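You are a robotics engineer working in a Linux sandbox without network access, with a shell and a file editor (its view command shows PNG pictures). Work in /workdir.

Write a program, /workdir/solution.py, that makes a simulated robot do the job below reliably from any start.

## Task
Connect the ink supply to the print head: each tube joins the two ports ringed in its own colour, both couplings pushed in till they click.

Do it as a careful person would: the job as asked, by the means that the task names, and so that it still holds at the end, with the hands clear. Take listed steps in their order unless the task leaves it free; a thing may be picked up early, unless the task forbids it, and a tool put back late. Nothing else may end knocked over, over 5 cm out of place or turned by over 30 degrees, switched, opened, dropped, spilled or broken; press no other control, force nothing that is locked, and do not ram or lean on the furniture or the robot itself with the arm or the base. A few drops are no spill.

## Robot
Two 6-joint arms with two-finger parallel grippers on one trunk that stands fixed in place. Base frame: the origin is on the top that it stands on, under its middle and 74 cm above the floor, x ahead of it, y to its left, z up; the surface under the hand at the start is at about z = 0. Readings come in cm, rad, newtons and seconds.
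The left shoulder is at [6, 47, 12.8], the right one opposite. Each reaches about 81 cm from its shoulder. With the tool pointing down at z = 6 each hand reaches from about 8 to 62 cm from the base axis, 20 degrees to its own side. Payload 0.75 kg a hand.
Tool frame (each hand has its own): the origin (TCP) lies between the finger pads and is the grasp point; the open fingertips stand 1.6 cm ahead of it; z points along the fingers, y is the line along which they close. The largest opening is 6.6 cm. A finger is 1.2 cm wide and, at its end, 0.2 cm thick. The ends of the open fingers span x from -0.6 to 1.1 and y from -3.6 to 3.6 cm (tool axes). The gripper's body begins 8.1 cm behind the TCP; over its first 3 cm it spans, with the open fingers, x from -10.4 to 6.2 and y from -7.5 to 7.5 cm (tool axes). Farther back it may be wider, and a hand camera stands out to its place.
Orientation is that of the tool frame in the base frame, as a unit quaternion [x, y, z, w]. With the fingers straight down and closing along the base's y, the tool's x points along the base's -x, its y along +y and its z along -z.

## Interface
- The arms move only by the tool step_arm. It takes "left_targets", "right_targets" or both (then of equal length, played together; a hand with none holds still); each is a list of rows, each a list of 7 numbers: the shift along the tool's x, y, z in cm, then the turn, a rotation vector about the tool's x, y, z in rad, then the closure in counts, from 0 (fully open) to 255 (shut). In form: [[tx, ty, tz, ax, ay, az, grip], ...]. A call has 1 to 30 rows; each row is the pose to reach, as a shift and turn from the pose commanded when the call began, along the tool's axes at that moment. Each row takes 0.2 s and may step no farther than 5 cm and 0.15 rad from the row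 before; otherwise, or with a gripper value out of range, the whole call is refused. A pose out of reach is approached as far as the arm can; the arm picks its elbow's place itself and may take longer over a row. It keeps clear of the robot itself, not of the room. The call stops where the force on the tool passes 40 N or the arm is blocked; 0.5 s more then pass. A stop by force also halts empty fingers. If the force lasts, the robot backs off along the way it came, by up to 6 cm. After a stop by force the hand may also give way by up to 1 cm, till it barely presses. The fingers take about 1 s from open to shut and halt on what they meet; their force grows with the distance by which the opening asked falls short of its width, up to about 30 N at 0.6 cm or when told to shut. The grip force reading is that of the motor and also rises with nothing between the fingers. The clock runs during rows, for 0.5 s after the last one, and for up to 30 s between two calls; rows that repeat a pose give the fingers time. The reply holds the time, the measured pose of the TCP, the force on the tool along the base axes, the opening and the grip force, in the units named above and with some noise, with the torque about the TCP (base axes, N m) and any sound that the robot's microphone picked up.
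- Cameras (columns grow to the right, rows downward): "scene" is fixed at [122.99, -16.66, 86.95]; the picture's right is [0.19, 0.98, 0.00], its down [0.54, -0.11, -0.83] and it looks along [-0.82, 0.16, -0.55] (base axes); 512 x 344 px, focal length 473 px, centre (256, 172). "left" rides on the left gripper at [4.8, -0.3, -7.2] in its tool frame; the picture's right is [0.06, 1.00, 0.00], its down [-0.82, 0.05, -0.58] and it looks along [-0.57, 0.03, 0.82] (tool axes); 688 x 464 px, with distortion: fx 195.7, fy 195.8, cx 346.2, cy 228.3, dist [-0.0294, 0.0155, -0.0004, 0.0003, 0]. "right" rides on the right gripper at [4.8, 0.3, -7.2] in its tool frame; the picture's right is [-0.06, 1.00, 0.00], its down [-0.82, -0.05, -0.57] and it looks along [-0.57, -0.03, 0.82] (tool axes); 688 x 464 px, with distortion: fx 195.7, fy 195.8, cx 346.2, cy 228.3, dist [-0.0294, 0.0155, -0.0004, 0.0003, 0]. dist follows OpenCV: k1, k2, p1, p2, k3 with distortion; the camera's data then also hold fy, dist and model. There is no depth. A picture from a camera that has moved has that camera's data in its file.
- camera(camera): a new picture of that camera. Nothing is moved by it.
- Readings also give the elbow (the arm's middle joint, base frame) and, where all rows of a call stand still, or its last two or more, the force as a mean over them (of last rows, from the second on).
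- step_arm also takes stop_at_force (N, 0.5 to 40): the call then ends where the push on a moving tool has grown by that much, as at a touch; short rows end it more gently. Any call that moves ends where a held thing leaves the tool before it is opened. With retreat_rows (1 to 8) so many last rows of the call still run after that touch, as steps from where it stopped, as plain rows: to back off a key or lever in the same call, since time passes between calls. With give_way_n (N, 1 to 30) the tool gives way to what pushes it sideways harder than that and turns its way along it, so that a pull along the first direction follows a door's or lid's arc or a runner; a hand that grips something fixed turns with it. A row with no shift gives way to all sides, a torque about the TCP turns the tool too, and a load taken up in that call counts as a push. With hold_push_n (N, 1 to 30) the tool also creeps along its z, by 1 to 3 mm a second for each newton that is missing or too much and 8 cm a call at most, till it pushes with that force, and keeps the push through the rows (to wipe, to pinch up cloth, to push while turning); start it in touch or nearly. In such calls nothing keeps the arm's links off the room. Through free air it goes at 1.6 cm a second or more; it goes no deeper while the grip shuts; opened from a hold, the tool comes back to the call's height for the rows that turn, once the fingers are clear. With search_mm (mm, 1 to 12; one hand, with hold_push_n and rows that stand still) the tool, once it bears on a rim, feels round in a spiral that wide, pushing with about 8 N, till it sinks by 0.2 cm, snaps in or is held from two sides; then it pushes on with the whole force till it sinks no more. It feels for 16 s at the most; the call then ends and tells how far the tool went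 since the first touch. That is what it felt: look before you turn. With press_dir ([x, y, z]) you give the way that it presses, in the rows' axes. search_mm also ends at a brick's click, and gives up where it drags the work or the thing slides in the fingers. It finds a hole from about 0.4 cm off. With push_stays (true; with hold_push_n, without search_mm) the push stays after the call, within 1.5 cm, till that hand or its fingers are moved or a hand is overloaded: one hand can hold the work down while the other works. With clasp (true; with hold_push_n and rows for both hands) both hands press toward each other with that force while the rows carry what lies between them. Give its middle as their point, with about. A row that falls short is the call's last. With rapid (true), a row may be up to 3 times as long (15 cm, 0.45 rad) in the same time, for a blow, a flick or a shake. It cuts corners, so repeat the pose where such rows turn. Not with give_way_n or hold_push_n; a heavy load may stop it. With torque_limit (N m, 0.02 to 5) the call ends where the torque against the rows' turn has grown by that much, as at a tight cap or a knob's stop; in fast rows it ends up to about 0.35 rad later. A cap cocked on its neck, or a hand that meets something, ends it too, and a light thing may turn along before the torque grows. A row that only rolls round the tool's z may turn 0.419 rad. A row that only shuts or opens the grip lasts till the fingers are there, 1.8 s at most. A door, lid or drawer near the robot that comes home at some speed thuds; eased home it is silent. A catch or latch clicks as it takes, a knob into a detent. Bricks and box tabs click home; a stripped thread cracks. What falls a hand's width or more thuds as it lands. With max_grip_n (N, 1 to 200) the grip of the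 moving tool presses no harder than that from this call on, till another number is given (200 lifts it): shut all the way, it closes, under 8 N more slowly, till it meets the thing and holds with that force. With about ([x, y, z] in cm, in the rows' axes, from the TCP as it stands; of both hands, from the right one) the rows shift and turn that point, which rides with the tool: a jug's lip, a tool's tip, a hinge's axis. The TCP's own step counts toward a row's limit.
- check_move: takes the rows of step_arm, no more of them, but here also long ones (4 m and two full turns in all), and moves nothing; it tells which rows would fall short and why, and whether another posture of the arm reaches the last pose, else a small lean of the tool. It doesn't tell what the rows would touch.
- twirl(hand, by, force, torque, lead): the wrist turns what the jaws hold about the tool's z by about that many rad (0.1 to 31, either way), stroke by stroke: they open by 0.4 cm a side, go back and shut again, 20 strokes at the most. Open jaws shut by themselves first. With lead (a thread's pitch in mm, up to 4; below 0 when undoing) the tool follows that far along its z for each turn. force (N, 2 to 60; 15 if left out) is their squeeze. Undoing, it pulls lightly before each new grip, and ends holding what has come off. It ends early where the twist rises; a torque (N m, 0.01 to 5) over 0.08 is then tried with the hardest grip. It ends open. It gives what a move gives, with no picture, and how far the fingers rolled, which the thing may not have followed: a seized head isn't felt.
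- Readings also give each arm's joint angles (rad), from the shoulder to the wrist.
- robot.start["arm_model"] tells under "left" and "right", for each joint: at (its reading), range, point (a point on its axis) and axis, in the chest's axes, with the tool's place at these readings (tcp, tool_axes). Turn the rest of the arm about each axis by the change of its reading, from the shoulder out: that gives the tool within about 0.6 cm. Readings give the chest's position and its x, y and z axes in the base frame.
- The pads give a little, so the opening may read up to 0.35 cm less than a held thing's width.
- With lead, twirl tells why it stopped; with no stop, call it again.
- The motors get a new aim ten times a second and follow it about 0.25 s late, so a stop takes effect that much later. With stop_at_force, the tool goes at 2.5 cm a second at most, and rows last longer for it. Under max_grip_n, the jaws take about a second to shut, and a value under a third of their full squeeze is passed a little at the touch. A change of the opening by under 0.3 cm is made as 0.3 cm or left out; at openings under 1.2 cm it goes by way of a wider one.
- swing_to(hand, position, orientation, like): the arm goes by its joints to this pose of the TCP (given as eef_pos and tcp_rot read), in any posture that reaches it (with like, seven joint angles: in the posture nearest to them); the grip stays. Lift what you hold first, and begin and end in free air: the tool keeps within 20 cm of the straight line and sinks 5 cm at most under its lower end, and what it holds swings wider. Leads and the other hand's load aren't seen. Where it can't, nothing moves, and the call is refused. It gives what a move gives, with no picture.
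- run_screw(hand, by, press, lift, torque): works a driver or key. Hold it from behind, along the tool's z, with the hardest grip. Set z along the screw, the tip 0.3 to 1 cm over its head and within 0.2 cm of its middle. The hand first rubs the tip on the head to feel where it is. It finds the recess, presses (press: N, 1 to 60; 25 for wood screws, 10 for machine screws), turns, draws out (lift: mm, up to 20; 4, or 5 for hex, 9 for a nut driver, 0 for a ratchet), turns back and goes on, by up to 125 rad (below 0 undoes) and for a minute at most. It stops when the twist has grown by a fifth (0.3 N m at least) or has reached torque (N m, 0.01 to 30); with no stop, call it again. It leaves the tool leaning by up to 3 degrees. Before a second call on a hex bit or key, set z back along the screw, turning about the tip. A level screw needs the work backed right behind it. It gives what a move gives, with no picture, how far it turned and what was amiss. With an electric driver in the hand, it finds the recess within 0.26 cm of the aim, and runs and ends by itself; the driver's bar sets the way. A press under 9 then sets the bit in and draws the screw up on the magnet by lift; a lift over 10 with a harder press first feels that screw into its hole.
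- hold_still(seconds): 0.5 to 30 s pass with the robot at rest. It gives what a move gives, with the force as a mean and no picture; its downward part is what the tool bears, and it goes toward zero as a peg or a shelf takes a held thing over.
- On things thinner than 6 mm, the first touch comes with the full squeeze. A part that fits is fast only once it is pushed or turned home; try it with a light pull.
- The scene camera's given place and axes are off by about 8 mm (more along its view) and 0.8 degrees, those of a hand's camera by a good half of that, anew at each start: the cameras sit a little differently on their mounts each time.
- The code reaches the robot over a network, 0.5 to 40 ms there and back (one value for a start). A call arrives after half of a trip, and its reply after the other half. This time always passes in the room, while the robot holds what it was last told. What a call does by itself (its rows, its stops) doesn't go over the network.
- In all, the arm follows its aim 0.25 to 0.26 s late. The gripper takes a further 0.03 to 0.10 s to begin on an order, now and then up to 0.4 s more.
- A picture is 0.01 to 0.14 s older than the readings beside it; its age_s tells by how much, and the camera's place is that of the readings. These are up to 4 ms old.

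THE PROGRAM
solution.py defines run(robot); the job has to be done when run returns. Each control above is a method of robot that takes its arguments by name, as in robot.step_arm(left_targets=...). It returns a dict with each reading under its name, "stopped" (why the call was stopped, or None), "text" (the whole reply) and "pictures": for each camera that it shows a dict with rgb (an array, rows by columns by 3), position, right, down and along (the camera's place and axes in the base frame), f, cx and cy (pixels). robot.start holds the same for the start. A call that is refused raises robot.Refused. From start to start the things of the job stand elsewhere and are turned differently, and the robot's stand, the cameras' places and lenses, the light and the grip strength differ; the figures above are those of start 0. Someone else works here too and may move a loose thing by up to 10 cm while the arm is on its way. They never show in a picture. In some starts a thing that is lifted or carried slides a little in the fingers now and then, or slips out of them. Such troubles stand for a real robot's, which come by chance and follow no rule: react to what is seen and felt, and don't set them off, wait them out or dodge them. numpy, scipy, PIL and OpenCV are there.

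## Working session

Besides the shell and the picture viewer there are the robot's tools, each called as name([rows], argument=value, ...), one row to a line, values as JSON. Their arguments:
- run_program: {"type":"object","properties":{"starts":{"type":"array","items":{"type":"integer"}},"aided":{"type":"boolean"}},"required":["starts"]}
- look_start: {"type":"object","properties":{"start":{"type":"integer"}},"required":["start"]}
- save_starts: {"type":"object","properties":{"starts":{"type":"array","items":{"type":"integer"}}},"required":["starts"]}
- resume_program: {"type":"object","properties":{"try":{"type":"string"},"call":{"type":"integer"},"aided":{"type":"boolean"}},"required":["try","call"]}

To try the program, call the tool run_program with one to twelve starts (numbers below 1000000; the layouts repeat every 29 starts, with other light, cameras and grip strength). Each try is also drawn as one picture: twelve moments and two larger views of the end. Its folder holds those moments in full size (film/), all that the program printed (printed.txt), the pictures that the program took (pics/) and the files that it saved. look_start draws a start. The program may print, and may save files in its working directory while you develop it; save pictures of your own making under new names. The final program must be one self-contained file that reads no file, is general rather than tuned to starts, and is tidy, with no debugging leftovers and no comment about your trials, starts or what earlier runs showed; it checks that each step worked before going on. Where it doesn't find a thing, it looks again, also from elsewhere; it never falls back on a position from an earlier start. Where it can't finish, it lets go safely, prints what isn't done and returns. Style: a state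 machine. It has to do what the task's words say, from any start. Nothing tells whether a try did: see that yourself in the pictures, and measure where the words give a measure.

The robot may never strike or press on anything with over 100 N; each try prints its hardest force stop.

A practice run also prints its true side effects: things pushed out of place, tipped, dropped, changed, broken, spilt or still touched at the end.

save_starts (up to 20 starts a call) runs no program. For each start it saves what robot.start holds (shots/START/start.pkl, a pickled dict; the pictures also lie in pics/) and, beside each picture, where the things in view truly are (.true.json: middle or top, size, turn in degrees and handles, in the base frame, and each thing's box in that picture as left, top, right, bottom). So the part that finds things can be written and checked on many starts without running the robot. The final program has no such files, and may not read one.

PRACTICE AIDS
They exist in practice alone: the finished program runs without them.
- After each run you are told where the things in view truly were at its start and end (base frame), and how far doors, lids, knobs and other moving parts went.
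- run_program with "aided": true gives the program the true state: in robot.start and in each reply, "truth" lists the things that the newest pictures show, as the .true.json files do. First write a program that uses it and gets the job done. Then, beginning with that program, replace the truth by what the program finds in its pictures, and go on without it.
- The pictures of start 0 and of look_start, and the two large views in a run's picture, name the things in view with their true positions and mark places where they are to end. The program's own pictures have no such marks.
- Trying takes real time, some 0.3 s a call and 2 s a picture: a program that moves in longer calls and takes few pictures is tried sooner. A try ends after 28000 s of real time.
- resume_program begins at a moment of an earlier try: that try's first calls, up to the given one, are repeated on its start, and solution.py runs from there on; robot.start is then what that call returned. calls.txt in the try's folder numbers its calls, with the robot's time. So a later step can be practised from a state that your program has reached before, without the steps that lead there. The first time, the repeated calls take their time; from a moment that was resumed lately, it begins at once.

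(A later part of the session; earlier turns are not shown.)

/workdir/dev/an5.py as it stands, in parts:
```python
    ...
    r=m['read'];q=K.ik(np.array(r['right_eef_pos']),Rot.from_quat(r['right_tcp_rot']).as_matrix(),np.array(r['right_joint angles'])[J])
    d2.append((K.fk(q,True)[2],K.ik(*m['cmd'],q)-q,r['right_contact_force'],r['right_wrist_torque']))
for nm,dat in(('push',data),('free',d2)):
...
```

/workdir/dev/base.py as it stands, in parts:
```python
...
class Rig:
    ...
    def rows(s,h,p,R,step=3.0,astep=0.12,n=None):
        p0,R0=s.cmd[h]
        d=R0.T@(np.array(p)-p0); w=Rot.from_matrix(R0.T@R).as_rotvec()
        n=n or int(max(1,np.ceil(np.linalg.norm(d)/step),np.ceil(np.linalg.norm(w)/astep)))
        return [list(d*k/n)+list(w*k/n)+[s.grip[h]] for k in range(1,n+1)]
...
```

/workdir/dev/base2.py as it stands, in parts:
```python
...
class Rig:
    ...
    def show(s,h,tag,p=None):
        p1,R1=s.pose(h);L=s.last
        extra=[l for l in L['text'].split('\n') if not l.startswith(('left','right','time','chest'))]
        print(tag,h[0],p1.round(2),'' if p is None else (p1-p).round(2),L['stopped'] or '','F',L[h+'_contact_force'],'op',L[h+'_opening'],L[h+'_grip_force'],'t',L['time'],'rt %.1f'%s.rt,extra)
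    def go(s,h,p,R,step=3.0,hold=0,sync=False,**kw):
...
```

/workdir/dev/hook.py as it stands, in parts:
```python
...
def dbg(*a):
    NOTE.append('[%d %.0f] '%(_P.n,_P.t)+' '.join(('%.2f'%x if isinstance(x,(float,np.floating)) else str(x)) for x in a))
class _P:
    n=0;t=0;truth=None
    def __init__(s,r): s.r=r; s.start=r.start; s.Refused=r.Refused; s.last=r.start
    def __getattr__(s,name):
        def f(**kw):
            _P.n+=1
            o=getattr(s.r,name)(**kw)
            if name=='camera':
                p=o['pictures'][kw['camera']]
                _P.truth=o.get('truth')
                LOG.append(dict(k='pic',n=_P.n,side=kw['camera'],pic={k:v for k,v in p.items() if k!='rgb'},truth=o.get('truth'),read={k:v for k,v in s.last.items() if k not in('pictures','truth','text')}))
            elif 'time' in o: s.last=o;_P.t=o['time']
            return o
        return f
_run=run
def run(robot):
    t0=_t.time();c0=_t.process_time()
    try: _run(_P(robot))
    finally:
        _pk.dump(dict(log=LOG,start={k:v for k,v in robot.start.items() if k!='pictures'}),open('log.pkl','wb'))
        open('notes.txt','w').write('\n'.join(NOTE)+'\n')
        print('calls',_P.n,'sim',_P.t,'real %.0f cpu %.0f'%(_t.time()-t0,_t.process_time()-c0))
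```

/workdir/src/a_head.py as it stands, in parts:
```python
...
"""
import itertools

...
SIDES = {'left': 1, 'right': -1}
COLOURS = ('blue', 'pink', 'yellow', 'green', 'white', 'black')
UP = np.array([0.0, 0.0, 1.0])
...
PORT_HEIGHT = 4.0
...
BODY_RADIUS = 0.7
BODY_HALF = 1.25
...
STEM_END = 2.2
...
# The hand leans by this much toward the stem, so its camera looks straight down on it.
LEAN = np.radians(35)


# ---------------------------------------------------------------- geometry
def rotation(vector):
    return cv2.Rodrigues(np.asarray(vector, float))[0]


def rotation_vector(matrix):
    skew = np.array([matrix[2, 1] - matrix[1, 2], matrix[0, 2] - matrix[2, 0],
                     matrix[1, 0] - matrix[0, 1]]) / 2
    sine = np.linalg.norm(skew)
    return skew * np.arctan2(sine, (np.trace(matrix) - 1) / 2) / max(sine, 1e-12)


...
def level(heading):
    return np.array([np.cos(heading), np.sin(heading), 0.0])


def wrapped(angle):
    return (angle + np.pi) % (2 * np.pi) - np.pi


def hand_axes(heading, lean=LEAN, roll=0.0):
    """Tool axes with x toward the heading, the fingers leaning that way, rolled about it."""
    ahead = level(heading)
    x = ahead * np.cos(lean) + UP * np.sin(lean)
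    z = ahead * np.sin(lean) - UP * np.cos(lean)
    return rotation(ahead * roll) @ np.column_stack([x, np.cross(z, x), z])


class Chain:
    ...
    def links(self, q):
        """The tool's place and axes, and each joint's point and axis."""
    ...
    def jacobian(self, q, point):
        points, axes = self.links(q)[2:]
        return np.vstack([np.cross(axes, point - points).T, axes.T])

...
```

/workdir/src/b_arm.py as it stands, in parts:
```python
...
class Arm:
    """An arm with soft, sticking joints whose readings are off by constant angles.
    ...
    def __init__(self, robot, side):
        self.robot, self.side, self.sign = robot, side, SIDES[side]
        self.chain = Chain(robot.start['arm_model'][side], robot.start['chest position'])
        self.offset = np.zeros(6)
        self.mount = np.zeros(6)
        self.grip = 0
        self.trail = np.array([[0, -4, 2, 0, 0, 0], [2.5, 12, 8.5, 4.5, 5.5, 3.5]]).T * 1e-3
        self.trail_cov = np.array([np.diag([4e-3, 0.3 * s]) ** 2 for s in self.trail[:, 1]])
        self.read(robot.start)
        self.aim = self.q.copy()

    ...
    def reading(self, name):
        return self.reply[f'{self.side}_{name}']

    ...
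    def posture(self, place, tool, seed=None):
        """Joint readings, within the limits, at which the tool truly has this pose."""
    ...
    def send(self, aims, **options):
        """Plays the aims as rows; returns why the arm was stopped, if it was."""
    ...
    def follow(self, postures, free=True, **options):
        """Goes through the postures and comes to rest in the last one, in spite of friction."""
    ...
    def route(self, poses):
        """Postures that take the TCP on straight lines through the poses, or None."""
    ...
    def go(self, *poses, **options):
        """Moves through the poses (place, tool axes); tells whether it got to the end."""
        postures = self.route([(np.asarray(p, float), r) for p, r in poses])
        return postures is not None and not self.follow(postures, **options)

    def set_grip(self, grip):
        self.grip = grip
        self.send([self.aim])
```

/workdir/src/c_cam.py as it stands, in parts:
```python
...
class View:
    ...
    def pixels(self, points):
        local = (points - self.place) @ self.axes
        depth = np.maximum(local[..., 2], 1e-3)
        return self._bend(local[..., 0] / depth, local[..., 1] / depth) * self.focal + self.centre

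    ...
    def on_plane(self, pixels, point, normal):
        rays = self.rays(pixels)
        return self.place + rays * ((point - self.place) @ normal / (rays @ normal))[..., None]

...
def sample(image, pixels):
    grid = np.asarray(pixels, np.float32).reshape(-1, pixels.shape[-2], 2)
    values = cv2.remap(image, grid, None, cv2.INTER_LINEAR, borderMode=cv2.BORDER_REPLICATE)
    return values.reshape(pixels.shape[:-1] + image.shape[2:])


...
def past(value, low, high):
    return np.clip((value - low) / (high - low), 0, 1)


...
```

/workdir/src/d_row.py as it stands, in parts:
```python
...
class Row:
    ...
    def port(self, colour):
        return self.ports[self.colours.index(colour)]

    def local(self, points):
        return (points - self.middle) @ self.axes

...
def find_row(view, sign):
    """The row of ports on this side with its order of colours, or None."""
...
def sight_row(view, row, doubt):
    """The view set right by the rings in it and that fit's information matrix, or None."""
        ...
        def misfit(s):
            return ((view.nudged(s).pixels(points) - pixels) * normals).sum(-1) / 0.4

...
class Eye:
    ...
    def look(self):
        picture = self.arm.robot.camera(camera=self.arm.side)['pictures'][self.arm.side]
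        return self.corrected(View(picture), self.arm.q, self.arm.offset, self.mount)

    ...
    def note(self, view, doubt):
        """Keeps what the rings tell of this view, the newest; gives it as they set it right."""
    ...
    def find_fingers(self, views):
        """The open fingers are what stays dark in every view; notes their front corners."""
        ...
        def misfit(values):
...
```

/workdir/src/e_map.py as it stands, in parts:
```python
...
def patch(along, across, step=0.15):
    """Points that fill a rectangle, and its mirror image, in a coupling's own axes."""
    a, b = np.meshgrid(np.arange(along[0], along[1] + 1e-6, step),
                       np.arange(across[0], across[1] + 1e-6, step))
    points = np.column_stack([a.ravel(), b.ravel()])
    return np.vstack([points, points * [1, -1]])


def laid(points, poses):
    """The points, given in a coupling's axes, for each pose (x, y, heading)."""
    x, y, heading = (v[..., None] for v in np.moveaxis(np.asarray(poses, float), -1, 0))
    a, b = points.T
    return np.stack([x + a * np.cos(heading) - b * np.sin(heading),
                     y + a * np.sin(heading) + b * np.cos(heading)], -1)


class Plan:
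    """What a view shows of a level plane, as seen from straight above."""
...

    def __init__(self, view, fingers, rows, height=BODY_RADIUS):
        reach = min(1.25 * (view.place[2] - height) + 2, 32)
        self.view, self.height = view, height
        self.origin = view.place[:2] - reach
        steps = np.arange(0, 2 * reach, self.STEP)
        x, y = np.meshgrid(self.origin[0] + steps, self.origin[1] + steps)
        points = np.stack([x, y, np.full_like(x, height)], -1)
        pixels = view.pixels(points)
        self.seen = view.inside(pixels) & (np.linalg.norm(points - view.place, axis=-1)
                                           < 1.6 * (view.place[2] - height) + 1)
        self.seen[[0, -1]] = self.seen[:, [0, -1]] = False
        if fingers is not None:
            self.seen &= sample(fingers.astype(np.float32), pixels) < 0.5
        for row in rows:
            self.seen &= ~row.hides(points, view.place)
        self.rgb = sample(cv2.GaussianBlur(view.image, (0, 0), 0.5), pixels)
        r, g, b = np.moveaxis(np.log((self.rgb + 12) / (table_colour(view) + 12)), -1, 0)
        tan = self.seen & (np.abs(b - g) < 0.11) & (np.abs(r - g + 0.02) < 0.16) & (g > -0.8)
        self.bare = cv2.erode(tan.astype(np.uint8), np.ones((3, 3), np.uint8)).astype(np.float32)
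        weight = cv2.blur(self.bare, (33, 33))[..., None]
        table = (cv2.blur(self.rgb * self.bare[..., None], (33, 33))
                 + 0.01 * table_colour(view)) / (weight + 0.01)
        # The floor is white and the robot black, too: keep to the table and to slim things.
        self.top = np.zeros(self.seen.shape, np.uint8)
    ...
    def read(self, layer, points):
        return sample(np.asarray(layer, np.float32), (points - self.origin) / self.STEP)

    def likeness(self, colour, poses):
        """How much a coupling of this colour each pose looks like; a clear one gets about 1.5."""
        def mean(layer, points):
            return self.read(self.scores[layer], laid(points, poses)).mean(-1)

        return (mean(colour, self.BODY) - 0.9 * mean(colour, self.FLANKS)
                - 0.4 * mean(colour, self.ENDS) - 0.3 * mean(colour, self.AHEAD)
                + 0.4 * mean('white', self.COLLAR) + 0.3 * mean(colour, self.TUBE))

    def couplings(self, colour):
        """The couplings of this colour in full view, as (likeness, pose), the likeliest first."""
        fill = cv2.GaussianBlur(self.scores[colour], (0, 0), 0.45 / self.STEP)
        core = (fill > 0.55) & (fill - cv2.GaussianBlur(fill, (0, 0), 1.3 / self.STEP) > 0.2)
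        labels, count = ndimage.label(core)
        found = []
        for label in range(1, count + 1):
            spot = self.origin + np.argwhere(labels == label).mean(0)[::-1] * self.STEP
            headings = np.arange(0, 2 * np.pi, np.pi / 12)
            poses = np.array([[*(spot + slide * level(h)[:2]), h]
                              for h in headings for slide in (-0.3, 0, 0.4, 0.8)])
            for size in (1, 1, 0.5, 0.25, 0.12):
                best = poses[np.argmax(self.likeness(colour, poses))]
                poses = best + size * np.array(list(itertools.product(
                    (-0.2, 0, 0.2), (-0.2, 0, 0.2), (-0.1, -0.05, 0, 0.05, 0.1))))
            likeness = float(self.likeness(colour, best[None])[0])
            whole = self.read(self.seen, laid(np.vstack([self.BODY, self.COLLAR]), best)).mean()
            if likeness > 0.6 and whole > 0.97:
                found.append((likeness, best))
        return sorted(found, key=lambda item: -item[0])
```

View /workdir/v/m.png

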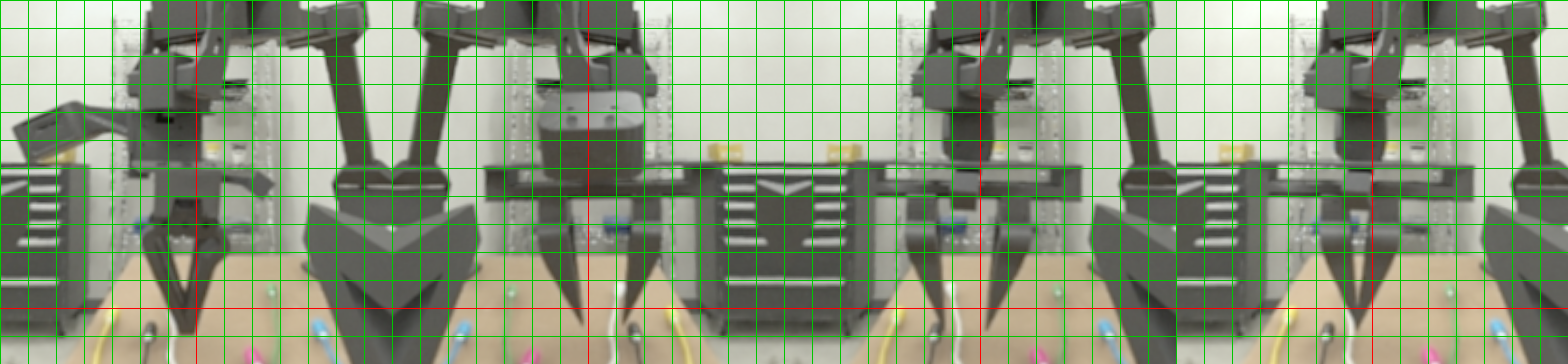

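```bash
cd /workdir; python3 - <<'E'
s=open('/workdir/src/e_map.py').read()
s=s.replace("def __init__(self, view, fingers, rows, height=BODY_RADIUS):","def __init__(self, view, fingers, room, height=BODY_RADIUS):")
s=s.replace("""        for row in rows:
            self.seen &= ~row.hides(points, view.place)
""","""        self.seen &= ~room.hides(points, view.place)
""")
s=s.replace("""        return sorted(found, key=lambda item: -item[0])
""","""        found.sort(key=lambda item: -item[0])
        return [item for i, item in enumerate(found)
                if all(np.linalg.norm(item[1][:2] - pose[:2]) > 4 for _, pose in found[:i])]

    def clutter(self, colour, points):
        \"\"\"How much of other tubes lies at the points, and which of them show the table top.\"\"\"
        others = np.max([score for c, score in self.scores.items() if c != colour], 0)
        return self.read(others, points), self.read(self.seen * self.top, points) > 0.9
""")
s=s.replace("""        return (mean(colour, self.BODY) - 0.9 * mean(colour, self.FLANKS)
                - 0.4 * mean(colour, self.ENDS) - 0.3 * mean(colour, self.AHEAD)
                + 0.4 * mean('white', self.COLLAR) + 0.3 * mean(colour, self.TUBE))
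""","""        collar = mean('white', self.COLLAR)
        if colour == 'black':
            collar -= past(collar, 0.3, 0.0)
        return (mean(colour, self.BODY) - 0.9 * mean(colour, self.FLANKS)
                - 0.4 * mean(colour, self.ENDS) - 0.3 * mean(colour, self.AHEAD)
                + 0.4 * collar + 0.3 * mean(colour, self.TUBE))
""")
s=s.replace("likeness > 0.6","likeness > 0.75")
s+='''

def front_edge(view, middle, ahead):
    """How far a held coupling sits ahead of where its middle is thought to be, or None."""
    across = np.cross(UP, ahead)
    sides = np.array([-0.5, -0.42, -0.34, 0.34, 0.42, 0.5])
    steps = np.arange(-2.6, 2.6, 0.025)
    surface = np.outer(sides, across) + np.outer(np.sqrt(BODY_RADIUS ** 2 - sides ** 2), UP)
    strips = np.log(sample(view.image, view.pixels(
        middle + surface[:, None] + np.outer(steps, ahead))) + 12)
    change = np.linalg.norm(ndimage.gaussian_filter1d(strips, 2.5, axis=1, order=1), axis=-1)
    edge = np.minimum(change[:3].mean(0), change[3:].mean(0))
    inner = ndimage.uniform_filter1d(edge, 24)
    shifts = np.arange(-1.0, 1.0, 0.025)
    score = (np.interp(shifts + BODY_HALF, steps, edge)
             + 0.5 * np.interp(shifts - BODY_HALF, steps, ndimage.maximum_filter1d(edge, 9))
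             - 2 * np.interp(shifts + BODY_HALF - 0.5, steps, inner))
    dbg('edge', shifts[score.argmax()], score.max() * 100)  #dbg
    return shifts[score.argmax()] if score.max() > 0.01 else None
'''
open('/workdir/src/e_map.py','w').write(s)
E
cat > src/f_room.py <<'E'


# ---------------------------------------------------------------- keeping clear

def mirrored(points):
    points = np.array(points, float)
    return np.vstack([points, points * [1, -1, 1]])


def finger_ends(opening):
    return mirrored([[-0.6, opening / 2 + 0.1, 1.6], [0.85, opening / 2 + 0.1, 1.6]])


def hand_hull(opening):
    """Points on the outside of the fingers and of the gripper's body, in the tool frame."""
    fingers = [[side * (0.7 + 1.9 * t), opening / 2 + 0.25 + 2.5 * t, 1.6 - 6.3 * t]
               for side in (-1, 1) for t in np.linspace(0, 1, 5)]
    rail = [[x, y, z] for x in (-2.5, 2.5) for y in (0, 2.5, 5, 7.5) for z in (-8, -10.3)]
    mounts = [[6.2, 1.2, -8.1], [6.2, 1.2, -9.6], [-7, 2.5, -12], [-11.4, 0, -10.3],
              [-11.4, 2.5, -10.3], [-12.6, 2.5, -12.8], [-9, 2.5, -14.6]]
    wrist = [[x, 4, z] for x in (-4, 4) for z in (-16, -23)]
    return mirrored(fingers), mirrored(rail + mounts + wrist)


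class Room:
    """The boxes, the arms' feet and the couplings that are home."""

    FOOT_RADIUS = 12.0
    BOX_HEIGHT, TALL_HEIGHT, SET_BACK = 7.6, 20.0, 0.8

    def __init__(self, arms):
        self.feet = [arm.chain.points[0, :2] for arm in arms]
        self.rows = {}
        self.home = set()

    def hides(self, points, eye):
        hidden = np.zeros(points.shape[:-1], bool)
        for row in self.rows.values():
            hidden |= row.hides(points, eye)
        for foot in self.feet:
            hidden |= np.linalg.norm(points[..., :2] - foot, axis=-1) < self.FOOT_RADIUS + 0.5
        return hidden

    def gap(self, points, side):
        """Distance of the nearest point from anything hard but the table."""
        gaps = []
        for owner, row in self.rows.items():
            out, along, _ = row.local(points).T
            doubt = 0.0 if owner == side else 1.2
            beyond = np.abs(along + 1.5 * SIDES[owner]) - row.half_length - 1.5
            for depth, top in ((0, self.BOX_HEIGHT), (self.SET_BACK, self.TALL_HEIGHT)):
                apart = np.column_stack([out + depth, beyond, points[:, 2] - top])
                gaps.append(np.linalg.norm(apart.clip(0), axis=1) + apart.max(1).clip(max=0) - doubt)
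            for colour in (colour for s, colour in self.home if s == owner):
                nearest = row.port(colour) + np.outer(out.clip(0, 4.0), row.out)
                gaps.append(np.linalg.norm(points - nearest, axis=1) - BODY_RADIUS - doubt)
        for foot in self.feet:
            radius = np.where(points[:, 2] < 4, self.FOOT_RADIUS, 8.0)
            gaps.append(np.linalg.norm(points[:, :2] - foot, axis=1) - radius)
        return float(np.min(gaps))

    def clearance(self, arm, q, opening):
        place, tool, joints, _ = arm.chain.links(q + arm.offset)
        fingers, body = (place + points @ tool.T for points in hand_hull(opening))
        forearm = joints[2] + np.outer(np.linspace(0, 1, 6), joints[4] - joints[2])
        return min(self.gap(np.vstack([fingers, body]), arm.side),
                   self.gap(forearm, arm.side) - 3.5, body[:, 2].min() - 0.5,
                   arm.sign * body[:, 1].min() + 32 if arm.sign > 0 else 32 - body[:, 1].max())


class Grasp:
    """A way to come down on a thing whose middle lies at this pose (x, y, heading)."""

    HOVER = 6.0

    def __init__(self, pose, lean=LEAN, roll=0.0, flipped=False, opening=2.8):
        self.pose, self.style = np.array(pose, float), (lean, roll, flipped, opening)
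        self.opening = opening
        heading = pose[2] + np.pi * flipped
        self.tool = hand_axes(heading, lean, roll)
        self.up = rotation(level(heading) * roll) @ UP
        pinch = np.array([-0.1, 0, 0.9]) if abs(lean) < 0.5 else np.array([-0.2, 0, 1.05])
        place = np.r_[pose[:2], BODY_RADIUS] - self.tool @ pinch
        self.place = place - self.up * (place + finger_ends(opening) @ self.tool.T)[:, 2].min() / self.up[2]

    def above(self, height):
        return self.place + height * self.up, self.tool

    def moved(self, pose):
        return Grasp(pose, *self.style)

    def clearance(self, arm, room):
        """The least gap on the way down; negative where it is out of reach."""
        gaps = []
        for height, opening in ((0, self.opening), (3, self.opening), (self.HOVER, OPEN)):
            q = arm.posture(*self.above(height))
            gaps.append(-1.0 if q is None else room.clearance(arm, q, opening))
            if gaps[-1] < 0:
                break
        return min(gaps)
E
python3 - <<'E'
s=open('/workdir/src/a_head.py').read()
s=s.replace("""LEAN = np.radians(35)
""","""LEAN = np.radians(35)
OPEN = 6.6
""")
open('/workdir/src/a_head.py','w').write(s)
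s=open('/workdir/src/b_arm.py').read()
s=s.replace("        self.mount = np.zeros(6)\n","")
s=s.replace('''    def set_grip(self, grip):
        self.grip = grip
        self.send([self.aim])
''','''    def want_opening(self, opening):
        """The fingers go to this opening along with the next move."""
        self.grip = float(np.interp(opening, [0, 2.24, 3.8, OPEN], [255, 170, 110, 0]))

    def set_opening(self, opening):
        self.want_opening(opening)
        self.send([self.aim])

    def ease_off(self):
        """The aim at which the arm stays where it is without pressing."""
        return self.q + self.trail[:, 0]

    def pressing(self, q, point, force):
        """The aim at which the arm, standing at q, presses with this force at the point."""
        torques = self.chain.jacobian(q + self.offset, point)[:3].T @ force / 100
        return q + self.trail[:, 0] + torques / self.STIFFNESS
''')
open('/workdir/src/b_arm.py','w').write(s)
E
cat > src/g_job.py <<'E'


# ---------------------------------------------------------------- the job

class Job:
    """The state machine.  Each state is a method that returns the next one."""

    MAX_TRIES = 9

    def __init__(self, robot):
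        self.arms = {side: Arm(robot, side) for side in SIDES}
        self.eyes = {side: Eye(arm) for side, arm in self.arms.items()}
        self.room = Room(self.arms.values())
        self.side, self.colour = 'left', None
        self.plans = []
        self.lying = {}
        self.tries = collections.Counter()
        self.to_clear, self.order = [], []
        self.clearing = False

    def run(self):
        state = self.calibrate
        while state:
            dbg('STATE', state.__name__, self.side, self.colour)  #dbg
            state = state()

    # ------------------------------------------------------------ helpers

    @property
    def arm(self):
        return self.arms[self.side]

    @property
    def eye(self):
        return self.eyes[self.side]

    @property
    def row(self):
        return self.room.rows[self.side]

    @property
    def end(self):
        return self.side, self.colour

    def travel(self, place, tool, height=11.0):
        """Moves up, over and down to the pose by a way that is clear; tells whether it got there."""
        arm, place = self.arm, np.asarray(place, float)
        here, turn = arm.pose()
        opening = max(arm.reading('opening'), OPEN * (arm.grip == 0))
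        face = max([row.middle[0] for row in self.room.rows.values()], default=0)
        best = None
        for out, top in ((0, height), (9, height), (14, height), (9, 7), (19, height + 5), (0, 0)):
            ways = [(np.maximum(p, [face + out, -np.inf, top]), r) for p, r in ((here, turn), (place, tool))]
            poses = [way for way, end in zip(ways, (here, place)) if np.linalg.norm(way[0] - end) > 0.8]
            postures = arm.route(poses + [(place, tool)])
            if postures is None:
                continue
            gaps = [self.room.clearance(arm, q, opening) for q in [arm.q] + postures]
            spare = min(gaps) - min(1.5, gaps[0], gaps[-1]) + 0.1
            if best is None or spare > best[0]:
                best = spare, min(gaps), postures
            if spare >= 0:
                break
        if best is None or (best[0] < 0 and best[1] < 0.4):
            dbg('NO WAY', place, best and best[:2])  #dbg
            return False
        return not arm.follow(best[2])

    def park(self):
        self.arm.want_opening(OPEN)
        foot = self.arm.chain.points[0]
        return self.travel([foot[0] + 24, foot[1] - 3 * self.arm.sign, 22], hand_axes(np.pi, 0.35))

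    def take_turn(self, side):
        if side != self.side:
            self.park()
            self.side, self.plans = side, []

    def look_down(self):
        plan = Plan(self.eye.look(), self.eye.fingers, self.room)
        self.plans.insert(0, plan)
        return plan

    def survey(self, far, across=22.0):
        """Looks at the near or the far half of the table, and notes the couplings there."""
        self.arm.want_opening(OPEN)
        place = [self.row.middle[0] + (24 if far else 18), across * self.arm.sign, 19]
        if not self.travel(place, hand_axes(np.pi, 0.0 if far else 0.44)):
            return {}
        plan = self.look_down()
        seen = {colour: self.loose_end(plan, colour) for colour in COLOURS
                if (self.side, colour) not in self.room.home}
        seen = {colour: pose for colour, pose in seen.items() if pose is not None}
        self.lying.update({(self.side, colour): pose for colour, pose in seen.items()})
        return seen

    def loose_end(self, plan, colour):
        """The pose of the coupling of this colour that this arm is to take, if it is in view."""
        other = 'left' if self.side == 'right' else 'right'
        found = plan.couplings(colour)
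        if (other, colour) in self.room.home:
            row = self.room.rows[other]
            plugged = plan.view.on_plane(plan.view.pixels(row.port(colour) + BODY_HALF * row.out),
                                         UP * BODY_RADIUS, UP)
            found = [item for item in found if np.linalg.norm(item[1][:2] - plugged[:2]) > 4]
        else:
            found = [item for item in found if self.arm.sign * item[1][1] > -2]
        found = [pose for likeness, pose in found if likeness > found[0][0] - 0.3]
        return max(found, key=lambda pose: self.arm.sign * pose[1], default=None)

    def clutter(self, poses):
        """How much lies where the fingers come down at each pose; unseen places count as some."""
        points = laid(patch((-1.8, 1.8), (0.9, 1.8), 0.3), poses)
        amount = np.full(points.shape[:-1], 0.15)
        for plan in reversed(self.plans):
            others, seen = plan.clutter(self.colour, points)
            amount[seen] = others[seen]
        return amount.mean(-1)

    def workable(self, pose, margin=0.7):
        return Grasp(pose).clearance(self.arm, self.room) > margin

    def shifting_grasp(self, pose):
        """The most upright grasp that can take the coupling just to move it, or None."""
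        styles = sorted(itertools.product((0, 15, -15, 30), (0, 8, -8, 16, -16, 24, -24), (False, True)),
                        key=lambda s: 0.4 * abs(s[0]) + abs(s[1]) + 3 * s[2])
        for lean, roll, flipped in styles:
            grasp = Grasp(pose, np.radians(lean), np.radians(roll), flipped, 2.6 - abs(roll) / 55)
            if grasp.clearance(self.arm, self.room) > 0.7:
                return grasp
        return None

    def free_spot(self, grasp, around=None):
        """A clear place nearby from which the coupling can be taken properly, or None."""
        pose = grasp.pose if around is None else around
        anchor = pose[:2] - 15 * level(pose[2])[:2]
        poses = np.array([[*(anchor + length * level(pose[2] + swing)[:2]), pose[2] + 0.9 * swing]
                          for swing in np.arange(-1.3, 1.31, 0.05) for length in np.arange(9, 20, 1.0)])
        costs = (25 * self.clutter(poses) + 0.06 * np.linalg.norm(poses[:, :2] - pose[:2], axis=1)
                 + 0.08 * np.abs(np.linalg.norm(poses[:, :2] - anchor, axis=1) - 14.5))
        out = self.row.local(np.c_[poses[:, :2], 0 * costs])[:, 0]
        for i in np.argsort(costs):
            if 8.5 < out[i] < 26 and self.arm.sign * poses[i, 1] > 2 and self.workable(poses[i], 2.2):
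                if grasp.moved(poses[i]).clearance(self.arm, self.room) > 1:
                    dbg('spot', poses[i], costs[i])  #dbg
                    return grasp.moved(poses[i])
        return None

    def touch_down(self, grasp):
        """Lowers the fingertips till they touch; gives how far above the table they stopped."""
        arm = self.arm
        arm.go(grasp.above(2.0), grasp.above(0.45))
        postures = [arm.posture(*grasp.above(height)) for height in np.arange(0.3, -0.65, -0.15)]
        if all(q is not None for q in postures):
            lead = arm.lead(postures[0], postures[-1], arm.aim - arm.q)
            arm.send([q + lead for q in postures], stop_at_force=6)
        height = (arm.pose()[0] - grasp.place)[2]
        dbg('touch', arm.pose()[0] - grasp.place, arm.reply['stopped'] and arm.reply['stopped'][:70], arm.reading('contact_force'))  #dbg
        return height

    def take(self, grasp):
        """Comes down and shuts the fingers; tells whether they hold a coupling."""
        self.arm.want_opening(grasp.opening)
        height = self.touch_down(grasp)
        self.arm.want_opening(0)
        self.arm.send([self.arm.ease_off()] * 3)
        self.arm.set_opening(0)
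        dbg('took', height, self.arm.reading('opening'), self.arm.reading('grip_force'))  #dbg
        return self.holding()

    def holding(self):
        return 0.95 < self.arm.reading('opening') < 1.6

    def let_go(self, up=UP):
        self.arm.set_opening(2.6)
        place, tool = self.arm.pose()
        self.arm.go((place + 5 * up, tool))

    def put_down(self, grasp):
        if self.travel(*grasp.above(3.5), height=6) and self.holding():
            self.arm.go(grasp.above(0.35))
        self.let_go(grasp.up)

    # ------------------------------------------------------------ states

    def calibrate(self):
        """Each arm finds its row of ports and learns its own errors from the rings."""
        self.side = 'right'
        for side in ('left', 'right'):
            self.take_turn(side)
            arm, eye, views = self.arm, self.eye, []
            for x, y, z in ((33, 16, 17), (30, 12, 14), (30, 21, 14), (38, 16, 22), (35, 8, 16)):
                self.travel([x, y * arm.sign, z], hand_axes(np.pi))
                views.append(eye.look())
                eye.row = find_row(views[-1], arm.sign)
                if eye.row and eye.note(views[-1], 1.0):
                    break
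            else:
                print(f'No ports were found on the {side}.')
                return self.finish
            eye.fit()
            self.room.rows[side] = row = eye.row
            for out, along, z, turn in ((13, 3, 11, -0.7), (10, 8, 9, -0.2), (13, 4, 7, -1.0),
                                        (8, -8, 8, 0), (13, -6, 7, 0.9), (6.5, 6, 7, 0), (18, 6, 19, 0)):
                place = row.middle + row.axes @ [out, along * arm.sign, z - PORT_HEIGHT]
                if self.travel(place, hand_axes(np.pi + turn * arm.sign), height=0):
                    views.append(eye.look())
                    if eye.note(views[-1], 1.0):
                        eye.fit()
            eye.find_fingers(views)
            eye.fit()
            dbg('calib', len(eye.sightings), np.degrees(arm.offset), eye.mount[:3], row.place, eye.misfit.std())  #dbg
            if len(eye.sightings) < 4:
                print(f'The {side} arm saw too little of its ports.')
                return self.finish
            self.survey(far=False)
            self.survey(far=True)
        return self.make_order

    def make_order(self):
        """Couplings close to a box are moved out first; then the nearest tube goes first."""
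        def out(end):
            pose = self.lying.get(end)
            return 15 if pose is None else pose[0] - self.room.rows[end[0]].middle[0]

        self.to_clear = sorted((end for end in self.lying if out(end) < 9),
                               key=lambda end: (end[0] != self.side, -out(end)))
        self.order = sorted(COLOURS, key=lambda colour: sum(out((side, colour)) for side in SIDES))
        dbg('order', self.to_clear, self.order, self.lying)  #dbg
        return self.choose

    def choose(self):
        self.clearing = bool(self.to_clear)
        if self.clearing:
            side, self.colour = self.to_clear.pop(0)
        else:
            ends = [(side, colour) for colour in self.order
                    for side in sorted(SIDES, key=lambda side: side != self.side)
                    if (side, colour) not in self.room.home and self.tries[side, colour] < self.MAX_TRIES]
            if not ends:
                return self.finish
            side, self.colour = min(ends, key=lambda end: self.tries[end] // 5)
        self.take_turn(side)
        self.spent = 0
        return self.find

    def find(self):
        """Looks for the coupling, first where it was last seen, and decides how to get at it."""
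        self.spent += 1
        if self.spent > 5:
            return self.choose
        self.tries[self.end] += not self.clearing
        last = self.lying.get(self.end)
        far = last is not None and last[0] - self.row.middle[0] > 17
        self.plans = []
        for across, half in itertools.product((22, 8, 35), (far, not far)):
            self.pose = self.survey(half, across).get(self.colour)
            if self.pose is not None:
                break
        else:
            return self.choose
        dbg('found', self.pose)  #dbg
        if self.workable(self.pose, 1.0):
            self.grasp = Grasp(self.pose)
            return self.choose if self.clearing else self.pick
        self.grasp = self.shifting_grasp(self.pose)
        return self.shift if self.grasp else self.sweep

    def look_close(self):
        """Hovers over the coupling and sets the grasp by a new picture; False if it is gone."""
        for _ in range(3):
            if not self.travel(*self.grasp.above(Grasp.HOVER)):
                return False
            poses = [pose for _, pose in self.look_down().couplings(self.colour)
                     if np.linalg.norm(pose[:2] - self.grasp.pose[:2]) < 11]
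            if not poses:
                return False
            change = poses[0] - self.grasp.pose
            dbg('close', poses[0], change, self.clutter(poses[0][None]))  #dbg
            self.lying[self.end] = poses[0]
            self.grasp = self.grasp.moved(poses[0])
            if self.grasp.clearance(self.arm, self.room) < 0.4:
                return False
            if np.linalg.norm(change[:2]) < 2 and abs(wrapped(change[2])) < 0.35:
                return True
        return False

    def sweep(self):
        """Hooks the shut fingers behind the tube and draws it away from the box."""
        row, arm = self.row, self.arm
        behind = np.r_[self.pose[:2], 0] - 3.1 * level(self.pose[2])
        out, along, _ = row.local(behind)
        if out > 7:
            return self.choose
        start = row.middle + row.axes @ [max(out - 1.6, 0.4), along, 0]
        for turn in (1, -1):
            heading = row.place[2] + turn * arm.sign * np.pi / 2
            grasp = Grasp([*start[:2], heading], 0.0, 0.64 * turn * arm.sign, opening=0.0)
            grasp.place += (start - grasp.place - 1.6 * grasp.tool[:, 2]) * [1, 1, 0]
            dbg('sweep', out, start, grasp.clearance(arm, self.room))  #dbg
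            if grasp.clearance(arm, self.room) > 0:
                break
        else:
            return self.choose
        arm.want_opening(0)
        if self.travel(*grasp.above(4)):
            self.touch_down(grasp)
            place = arm.pose()[0]
            low = np.r_[place[:2], min(place[2] + 0.05, grasp.place[2] + 0.1)]
            way = max(6.0 - row.local(start)[0], 3.0) * row.out
            arm.go(*[(low + way * k / 4, grasp.tool) for k in range(1, 5)], free=False)
            arm.go((low + way - 1.0 * row.out + UP, grasp.tool), (low + way + 5 * UP, grasp.tool))
        return self.find

    def shift(self):
        """Moves a coupling that cannot be taken properly to a free spot."""
        if not self.look_close():
            return self.find
        dbg('style', np.degrees(self.grasp.style[:2]), self.grasp.style[2:])  #dbg
        spot = self.free_spot(self.grasp)
        if spot is None:
            return self.choose
        if self.take(self.grasp):
            self.arm.go(self.grasp.above(3.5))
            self.put_down(spot)
            self.lying[self.end] = spot.pose
        else:
            self.let_go(self.grasp.up)
        return self.find

    def pick(self):
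        if not self.look_close():
            return self.find
        if not self.take(self.grasp):
            self.let_go()
            return self.find
        place, tool = self.arm.pose()
        ahead = level(np.arctan2(tool[1, 0], tool[0, 0]))
        middle = place + ahead * ((np.r_[self.grasp.pose[:2], 0] - place) @ ahead)
        middle[2] = (place + finger_ends(1.3) @ tool.T)[:, 2].min() + BODY_RADIUS
        middle += ahead * (front_edge(self.eye.look(), middle, ahead) or 0)
        self.held = tool.T @ (middle - place) * [1, 0, 1]
        self.held_axis = tool.T @ ahead * [1, 0, 1]
        dbg('held', self.held, self.held_axis, truth_of(self.colour, middle))  #dbg
        self.arm.go((place + 1.5 * UP, tool), (place + 5 * UP - 1.5 * ahead, tool))
        return self.carry

    def tip(self):
        place, tool = self.arm.pose()
        return place + tool @ (self.held + STEM_END * self.held_axis)

    def aimed(self, depth, aside=(0, 0), pitch=0.0, yaw=0.0):
        """The tool's pose with the stem's tip so deep in the port, and so far aside of it."""
        lean = np.arctan2(self.held_axis[2], self.held_axis[0])
        tool = hand_axes(self.row.place[2] + np.pi + yaw, lean + pitch)
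        tip = self.port + self.row.axes @ [-depth, *aside]
        return tip - tool @ (self.held + STEM_END * self.held_axis), tool

    def off_port(self):
        """The tip's depth in the port and its distance aside of it (along the row, up)."""
        out, *aside = (self.tip() - self.port) @ self.row.axes
        return -out, np.array(aside)

    def sight_port(self):
        """Takes the port's place and the coupling's seat in the fingers from a new picture."""
        view = self.eye.look()
        sighting = sight_row(view, self.row, 0.15)
        if sighting:
            seen = sighting[0]
            self.port = view.place + view.axes @ seen.axes.T @ (self.row.port(self.colour) - seen.place)
        place, tool = self.arm.pose()
        slide = front_edge(view, place + tool @ self.held, tool @ self.held_axis)
        if slide is not None:
            self.held = self.held + slide * self.held_axis
        dbg('sight', sighting and self.port - self.row.port(self.colour), slide, *self.off_port(), truth_of(self.colour, self.port))  #dbg
        return sighting is not None

    def carry(self):
        self.port = self.row.port(self.colour)
        arrived = self.travel(*self.aimed(-3.2, (0, 1.2)), height=9)
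        if not self.holding():
            self.let_go()
            return self.find
        if not arrived:
            return self.lay_back
        self.arm.go(self.aimed(-1.6))
        self.sight_port()
        self.misses = [(0, 0), (0, 0.2), (0, -0.2), (0, 0.4), (0, -0.4), (0.2, 0), (-0.2, 0)]
        return self.enter

    def enter(self):
        """Feels for the hole with the stem's tip, at the next place that is to be tried."""
        if not self.misses:
            return self.lay_back
        self.aside = np.array(self.misses.pop(0))
        arm = self.arm
        if self.off_port()[0] > -1.0:
            arm.go(self.aimed(-1.3, self.aside))
        for depth in (-0.7, -0.45, -0.25):
            arm.go(self.aimed(depth, self.aside))
            dbg('near', *self.off_port(), arm.trail.T.ravel() * 1e3)  #dbg
            if depth > -0.5 and np.abs(self.off_port()[1] - self.aside).max() < 0.06:
                break
        arm.go(self.aimed(0.1, self.aside), self.aimed(0.6, self.aside), free=False)
        dbg('entry', self.aside, *self.off_port(), arm.reading('contact_force'), truth_now(self))  #dbg
        if not self.holding():
            self.let_go()
            return self.find
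        return self.push if self.off_port()[0] > 0.25 else self.enter

    def push(self):
        """Pushes along the port's axis, rocking about the tip if need be, till it clicks."""
        arm = self.arm
        depth, aside = self.off_port()
        for force, rocks in ((12, [(0, 0)] * 2), (13, [(2, 0), (4, 0), (6, 0), (6, 0)]),
                             (13, [(3, 0), (0, 0), (-2, 0), (-4, 0), (-6, 0), (-6, 0)])):
            aims = []
            for pitch, yaw in rocks:
                q = arm.posture(*self.aimed(depth, aside, np.radians(pitch), np.radians(yaw)))
                if not aims and force == 12:
                    aims.append(arm.pressing(q, self.port, -0.5 * force * self.row.out))
                aims.append(arm.pressing(q, self.port, -force * self.row.out))
            arm.send(aims + aims[-1:])
            dbg('push', *self.off_port(), np.degrees(rotation_vector(arm.pose()[1] @ self.aimed(0)[1].T)), arm.reading('contact_force'), 'snap' in arm.reply['text'], arm.reply['stopped'], truth_now(self))  #dbg
            if 'snap' in arm.reply['text']:
                return self.release
            if arm.reply['stopped'] or not self.holding():
                break
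        arm.send([arm.ease_off()])
        arm.go(self.aimed(-1.6), free=False)
        self.sight_port()
        self.misses = self.misses[:2]
        return self.enter

    def release(self):
        arm = self.arm
        arm.send([(arm.aim + arm.ease_off()) / 2, arm.ease_off()])
        self.room.home.add(self.end)
        arm.set_opening(2.3)
        place, tool = arm.pose()
        arm.go((place + 1.5 * UP + 0.5 * self.row.out, tool), (place + 6 * UP + 3 * self.row.out, tool))
        dbg('HOME', self.end, truth_now(self))  #dbg
        return self.choose

    def lay_back(self):
        """Lays the coupling down again, to take it anew."""
        if self.off_port()[0] > -3:
            self.arm.go(self.aimed(-3.2, (0, 1.2)))
        spot = self.free_spot(self.grasp) or self.grasp
        self.put_down(spot)
        self.lying[self.end] = spot.pose
        return self.find

    def finish(self):
        self.park()
        for side, colour in itertools.product(SIDES, COLOURS):
            if (side, colour) not in self.room.home:
                print(f'Not done: the {colour} tube is not connected on the {side}.')


def run(robot):
    Job(robot).run()
E
sed -i 's/^import itertools/import collections\nimport itertools/' src/a_head.py
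python3 - <<'E'
s=open('/workdir/dev/hook.py').read()
s=s.replace("class _P:","""def truth_of(col,near,T=None):
    T=T or _P.truth
    if not T: return ''
    k=[np.array(k) for t in T if t['name']==col+' ink tube' for k in t['corners']]
    if not k: return ''
    k=min(k,key=lambda k:np.linalg.norm(k-near))
    c=[t for t in T if t['name']==col+' coupling' and np.linalg.norm(np.array(t['centre'])-k)<3]
    return 'T %s %s'%((c[0]['centre'],c[0]['tilt']) if c else '',k)
def truth_now(job): return truth_of(job.colour,job.port)
class _P:""").replace("elif 'time' in o: s.last=o;_P.t=o['time']","elif 'time' in o: s.last=o;_P.t=o['time'];_P.truth=o.get('truth') or _P.truth")
s=s.replace("    try: _run(_P(robot))\n","    try: _run(_P(robot))\n    except _Stop: pass\n").replace("            _P.n+=1\n","            _P.n+=1\n            if _P.t>LIMIT: raise _Stop()\n").replace("LOG=[]","class _Stop(BaseException): pass\nLIMIT=1500\nLOG=[]")
open('/workdir/dev/hook.py','w').write(s)
E
cat > build.sh <<'E'
#!/bin/bash
# build.sh dev [limit] | final
cd /workdir
if [ "$1" = final ]; then cat src/*.py | grep -v '#dbg$' > solution.py
else cat src/*.py $3 dev/hook.py | sed "s/^LIMIT=.*/LIMIT=${2:-1500}/" > solution.py; fi
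python3 -m py_compile solution.py && wc -l solution.py
E
chmod +x build.sh; ./build.sh dev 200; python3 -c "import pyflakes" 
```

```text
1334 solution.pyTraceback (most recent call last):
  File "<string>", line 1, in <module>
    import pyflakes
ModuleNotFoundError: No module named 'pyflakes'
```

run_program(starts=[5,11,12], aided=true)

```text
start 5: the program ran to its end; ended at 201 s after 161 calls; force stops 0; side effects: il blue tube a is still touched; picture: runs/015_start5/film.png
truly, at the start (base frame, cm): yellow ink tube middle [40.2, 4.8, 0.3]; yellow coupling middle [42.0, -21.4, 0.7], turned -175.0 degrees; yellow coupling middle [38.6, 31.0, 0.7], turned 2.0 degrees; black ink tube middle [37.5, -4.5, 0.4]; black coupling middle [34.5, -30.6, 0.7], turned -5.0 degrees; black coupling middle [40.4, 21.6, 0.7], turned 128.0 degrees; green ink tube middle [33.2, 5.0, 0.3]; green coupling middle [33.9, -21.2, 0.7], turned -177.0 degrees; green coupling middle [36.1, 30.9, 0.7], turned 165.0 degrees; pink ink tube middle [37.6, -2.5, 0.4]; pink coupling middle [41.8, -28.4, 0.7], turned 5.0 degrees; pink coupling middle [35.3, 23.5, 0.7], turned 176.0 degrees; white ink tube middle [30.1, 16.8, 0.3]; white coupling middle [31.9, -9.2, 0.7], turned 14.0 degrees; white coupling middle [31.8, 42.9, 0.7], turned -5.0 degrees; blue ink tube middle [26.5, 7.8, 0.3]
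truly, at the end (base frame, cm): yellow ink tube middle [40.2, 4.8, 0.3]; yellow coupling middle [42.0, -21.4, 0.7], turned -174.0 degrees; yellow coupling middle [38.6, 31.0, 0.7], turned 2.0 degrees; black ink tube middle [38.4, -4.6, 0.4]; black coupling middle [34.7, -30.5, 0.7], turned 163.0 degrees; black coupling middle [40.5, 21.6, 0.7], turned 113.0 degrees; green ink tube middle [35.3, 5.3, 0.3]; green coupling middle [36.3, -20.5, 0.7], turned 162.0 degrees; green coupling middle [36.1, 31.0, 0.7], turned 164.0 degrees; pink ink tube middle [38.0, -2.5, 0.4]; pink coupling middle [41.8, -28.5, 0.7], turned 6.0 degrees; pink coupling middle [35.3, 23.5, 0.7], turned 177.0 degrees; white ink tube middle [28.9, 19.3, 0.3]; white coupling middle [35.0, -4.8, 0.7], turned 37.0 degrees; white coupling middle [32.2, 44.9, 0.7], turned -11.0 degrees; blue ink tube middle [28.5, -7.4, 1.1]
calls 162 sim 200.6 real 356 cpu 5

start 11: the program ran to its end; ended at 200 s after 158 calls; force stops 0; side effects: il white tube a is still touched; picture: runs/015_start11/film.png
truly, at the start (base frame, cm): yellow ink tube middle [42.1, -1.0, 0.3]; yellow coupling middle [42.2, -27.2, 0.7], turned -180.0 degrees; yellow coupling middle [42.2, 25.3, 0.7], turned 0.0 degrees; black ink tube middle [38.0, -2.1, 0.3]; black coupling middle [37.9, -28.4, 0.7], turned 180.0 degrees; black coupling middle [38.3, 24.2, 0.7], turned -1.0 degrees; green ink tube middle [35.8, 10.9, 0.3]; green coupling middle [34.8, -15.3, 0.7], turned 178.0 degrees; green coupling middle [36.7, 37.2, 0.7], turned 179.0 degrees; pink ink tube middle [30.8, 4.7, 0.3]; pink coupling middle [30.6, -21.6, 0.7], turned 0.0 degrees; pink coupling middle [30.8, 30.9, 0.7], turned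 180.0 degrees; white ink tube middle [21.2, 10.8, 0.3]; white coupling middle [22.5, -15.4, 0.7], turned -164.0 degrees; white coupling middle [19.9, 37.1, 0.7], turned 2.0 degrees; blue ink tube middle [25.4, -1.7, 0.3]
truly, at the end (base frame, cm): yellow ink tube middle [42.1, -1.0, 0.3]; yellow coupling middle [42.2, -27.2, 0.7], turned -180.0 degrees; yellow coupling middle [42.2, 25.3, 0.7], turned 0.0 degrees; black ink tube middle [38.0, -2.1, 0.3]; black coupling middle [37.9, -28.4, 0.7], turned 180.0 degrees; black coupling middle [38.3, 24.2, 0.7], turned -1.0 degrees; green ink tube middle [35.8, 10.9, 0.3]; green coupling middle [34.8, -15.3, 0.7], turned 178.0 degrees; green coupling middle [36.7, 37.2, 0.7], turned 179.0 degrees; pink ink tube middle [30.8, 4.7, 0.3]; pink coupling middle [30.6, -21.6, 0.7], turned -2.0 degrees; pink coupling middle [30.8, 30.9, 0.7], turned -180.0 degrees; white ink tube middle [24.7, 9.7, 1.2]; white coupling middle [18.2, -9.8, 4.1], turned 55.0 degrees; white coupling middle [20.0, 35.0, 0.7], turned 12.0 degrees; blue ink tube middle [25.3, 2.2, 0.3]
calls 159 sim 200.4 real 307 cpu 7

start 12: the program ran to its end; ended at 201 s after 163 calls; force stops 0; side effects: il white tube a is still touched; picture: runs/015_start12/film.png
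truly, at the start (base frame, cm): yellow ink tube middle [41.7, 7.9, 0.3]; yellow coupling middle [42.8, -18.4, 0.7], turned -177.0 degrees; yellow coupling middle [40.6, 34.2, 0.7], turned 2.0 degrees; black ink tube middle [41.0, -2.4, 0.3]; black coupling middle [42.5, -28.6, 0.7], turned -177.0 degrees; black coupling middle [39.7, 23.8, 0.7], turned -174.0 degrees; green ink tube middle [24.5, 10.5, 0.3]; green coupling middle [18.6, -15.0, 0.8], turned -9.0 degrees; green coupling middle [27.9, 36.5, 0.7], turned 172.0 degrees; pink ink tube middle [34.9, -6.1, 0.3]; pink coupling middle [37.0, -32.3, 0.7], turned 5.0 degrees; pink coupling middle [32.7, 20.1, 0.7], turned -175.0 degrees; white ink tube middle [19.8, 4.7, 0.3]; white coupling middle [17.2, -20.9, 0.7], turned 157.0 degrees; white coupling middle [18.2, 30.9, 0.7], turned 5.0 degrees; blue ink tube middle [23.6, -6.3, 0.4]
truly, at the end (base frame, cm): yellow ink tube middle [41.7, 7.9, 0.3]; yellow coupling middle [42.8, -18.4, 0.7], turned -177.0 degrees; yellow coupling middle [40.6, 34.2, 0.7], turned 2.0 degrees; black ink tube middle [41.0, -2.4, 0.3]; black coupling middle [42.5, -28.6, 0.7], turned -177.0 degrees; black coupling middle [39.7, 23.8, 0.7], turned -174.0 degrees; green ink tube middle [26.0, 11.4, 0.4]; green coupling middle [27.1, -14.8, 0.7], turned 9.0 degrees; green coupling middle [27.8, 37.6, 0.7], turned 170.0 degrees; pink ink tube middle [34.9, -6.1, 0.3]; pink coupling middle [37.0, -32.3, 0.7], turned 5.0 degrees; pink coupling middle [32.7, 20.1, 0.7], turned -175.0 degrees; white ink tube middle [25.1, 6.0, 1.4]; white coupling middle [29.2, -19.0, 5.9], turned 0.0 degrees; white coupling middle [17.7, 30.9, 0.7], turned -162.0 degrees; blue ink tube middle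 [27.3, -1.2, 0.3]
calls 164 sim 200.9 real 324 cpu 8
```

```bash
cd /workdir; head -90 runs/015_start5/notes.txt | cut -c1-200 | grep -v near; grep -c HOME runs/015*/notes.txt
```

```text
[0 0] STATE calibrate left None
[3 4] row [3.58] 1.42 3.80 ['pink', 'black', 'white', 'blue', 'green', 'yellow']
[17 22] calib 8 [-0.09  0.06 -0.33  1.2   2.12 -0.76] [ 0.37  0.04 -0.64] [15.26 14.88 -0.01] 0.91
[24 30] row [2.51, 0.31] 0.73 4.50 ['black', 'blue', 'pink', 'yellow', 'white', 'green']
[38 47] calib 8 [ 0.06 -0.03 -0.37 -1.6  -1.59  0.57] [-0.    0.23 -0.  ] [ 16.93 -16.7   -0.  ] 0.58
[42 50] STATE make_order right None
[42 50] order [] ['blue', 'white', 'green', 'black', 'pink', 'yellow'] {('left', 'blue'): array([25.92, 33.92,  1.6 ]), ('left', 'pink'): array([34.71, 23.17,  1.48]), ('left', 'yellow'): array([37.8 
[42 50] STATE choose right None
[42 50] STATE find right blue
[44 52] found [ 27.28 -18.68   4.74]
[44 52] STATE pick right blue
[46 56] close [ 27.36 -18.57   4.71] [ 0.08  0.11 -0.02] [0.08]
[48 59] touch [-0.07 -0.12  0.01] stopped in row 6 (right hand): the force on the tool changed by as muc [4.0, 7.3, 0.5]
[50 61] took 0.01 1.25 32.80
[51 61] edge 0.10 12.91
[51 61] held [-0.28 -0.    0.97] [ 0.81 -0.    0.58] T  [ 26.3 -16.5   0.7]
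[52 63] STATE carry right blue
[55 68] edge 0.05 14.57
[55 68] sight [-0.01  0.01  0.05] 0.05 -1.53 [-0.13  0.08] T  [ 21.7 -23.4   4.1]
[55 68] STATE enter right blue
[59 73] entry [0 0] 0.03 [-0.01 -0.03] [13.7, 7.8, -6.8] T  [ 20.2 -23.4   4.2]
[59 73] STATE enter right blue
[63 77] entry [0.  0.2] 0.01 [-0.02  0.23] [12.3, 7.5, -4.6] T  [ 20.2 -23.4   4.4]
[63 77] STATE enter right blue
[68 83] entry [ 0.  -0.2] 0.14 [ 0.05 -0.04] [10.2, 4.8, -1.5] T  [ 20.1 -23.3   4.2]
[68 83] STATE enter right blue
[72 88] entry [0.  0.4] -0.01 [0.04 0.43] [11.4, 6.3, -4.5] T  [ 20.2 -23.3   4.6]
[72 88] STATE enter right blue
[76 92] entry [ 0.  -0.4] -0.00 [ 0.02 -0.41] [12.9, 6.7, -3.1] T  [ 20.2 -23.3   3.8]
[76 92] STATE enter right blue
[81 98] entry [0.2 0. ] 0.15 [ 0.04 -0.04] [11.5, 5.2, -3.8] T  [ 20.1 -23.3   4.2]
[81 98] STATE enter right blue
[85 103] entry [-0.2  0. ] 0.10 [-0.13  0.05] [12.5, 6.7, -5.7] T  [ 20.1 -23.5   4.3]
[85 103] STATE enter right blue
[85 103] STATE lay_back right blue
[86 104] spot [ 30.34 -18.27   4.89] 0.22
[90 112] STATE find right blue
[92 116] found [ 29.55 -22.21   4.36]
[92 116] STATE pick right blue
[94 120] close [ 29.66 -22.12   4.34] [ 0.12  0.08 -0.03] [0.09]
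[96 123] touch [-0.14 -0.04  0.02] stopped in row 7 (right hand): the force on the tool changed by as muc [-3.1, -5.1, 0.3]
[98 125] took 0.02 1.25 33.30
[99 125] edge -0.07 14.78
[99 125] held [-0.27  0.    0.98] [0.82 0.   0.58] T  [ 29.3 -19.9   1.3]
[100 126] STATE carry right blue
[103 131] edge 0.03 18.09
[103 131] sight [-0.02  0.03  0.01] 0.03 -1.57 [-0.14  0.02] T  [ 21.8 -23.4   4.5]
[103 131] STATE enter right blue
[107 136] entry [0 0] 0.11 [0.   0.13] [10.4, 6.0, 0.0] T  [ 20.1 -23.3   4.7]
[107 136] STATE enter right blue
[111 140] entry [0.  0.2] 0.08 [-0.01  0.16] [11.0, 8.1, -5.1] T  [ 20.1 -23.4   4.7]
[111 140] STATE enter right blue
[116 146] entry [ 0.  -0.2] 0.02 [-0.05 -0.17] [12.7, 6.2, -1.6] T  [ 20.2 -23.4   4.3]
[116 146] STATE enter right blue
[120 151] entry [0.  0.4] 0.03 [-0.04  0.45] [10.2, 6.2, -3.3] T  [ 20.2 -23.3   4.9]
[120 151] STATE enter right blue
[125 156] entry [ 0.  -0.4] 0.02 [-0.06 -0.38] [11.7, 4.7, -1.3] T  [ 20.2 -23.4   4.1]
[125 156] STATE enter right blue
runs/015_start11/notes.txt:0
runs/015_start12/notes.txt:0
runs/015_start5/notes.txt:0
```

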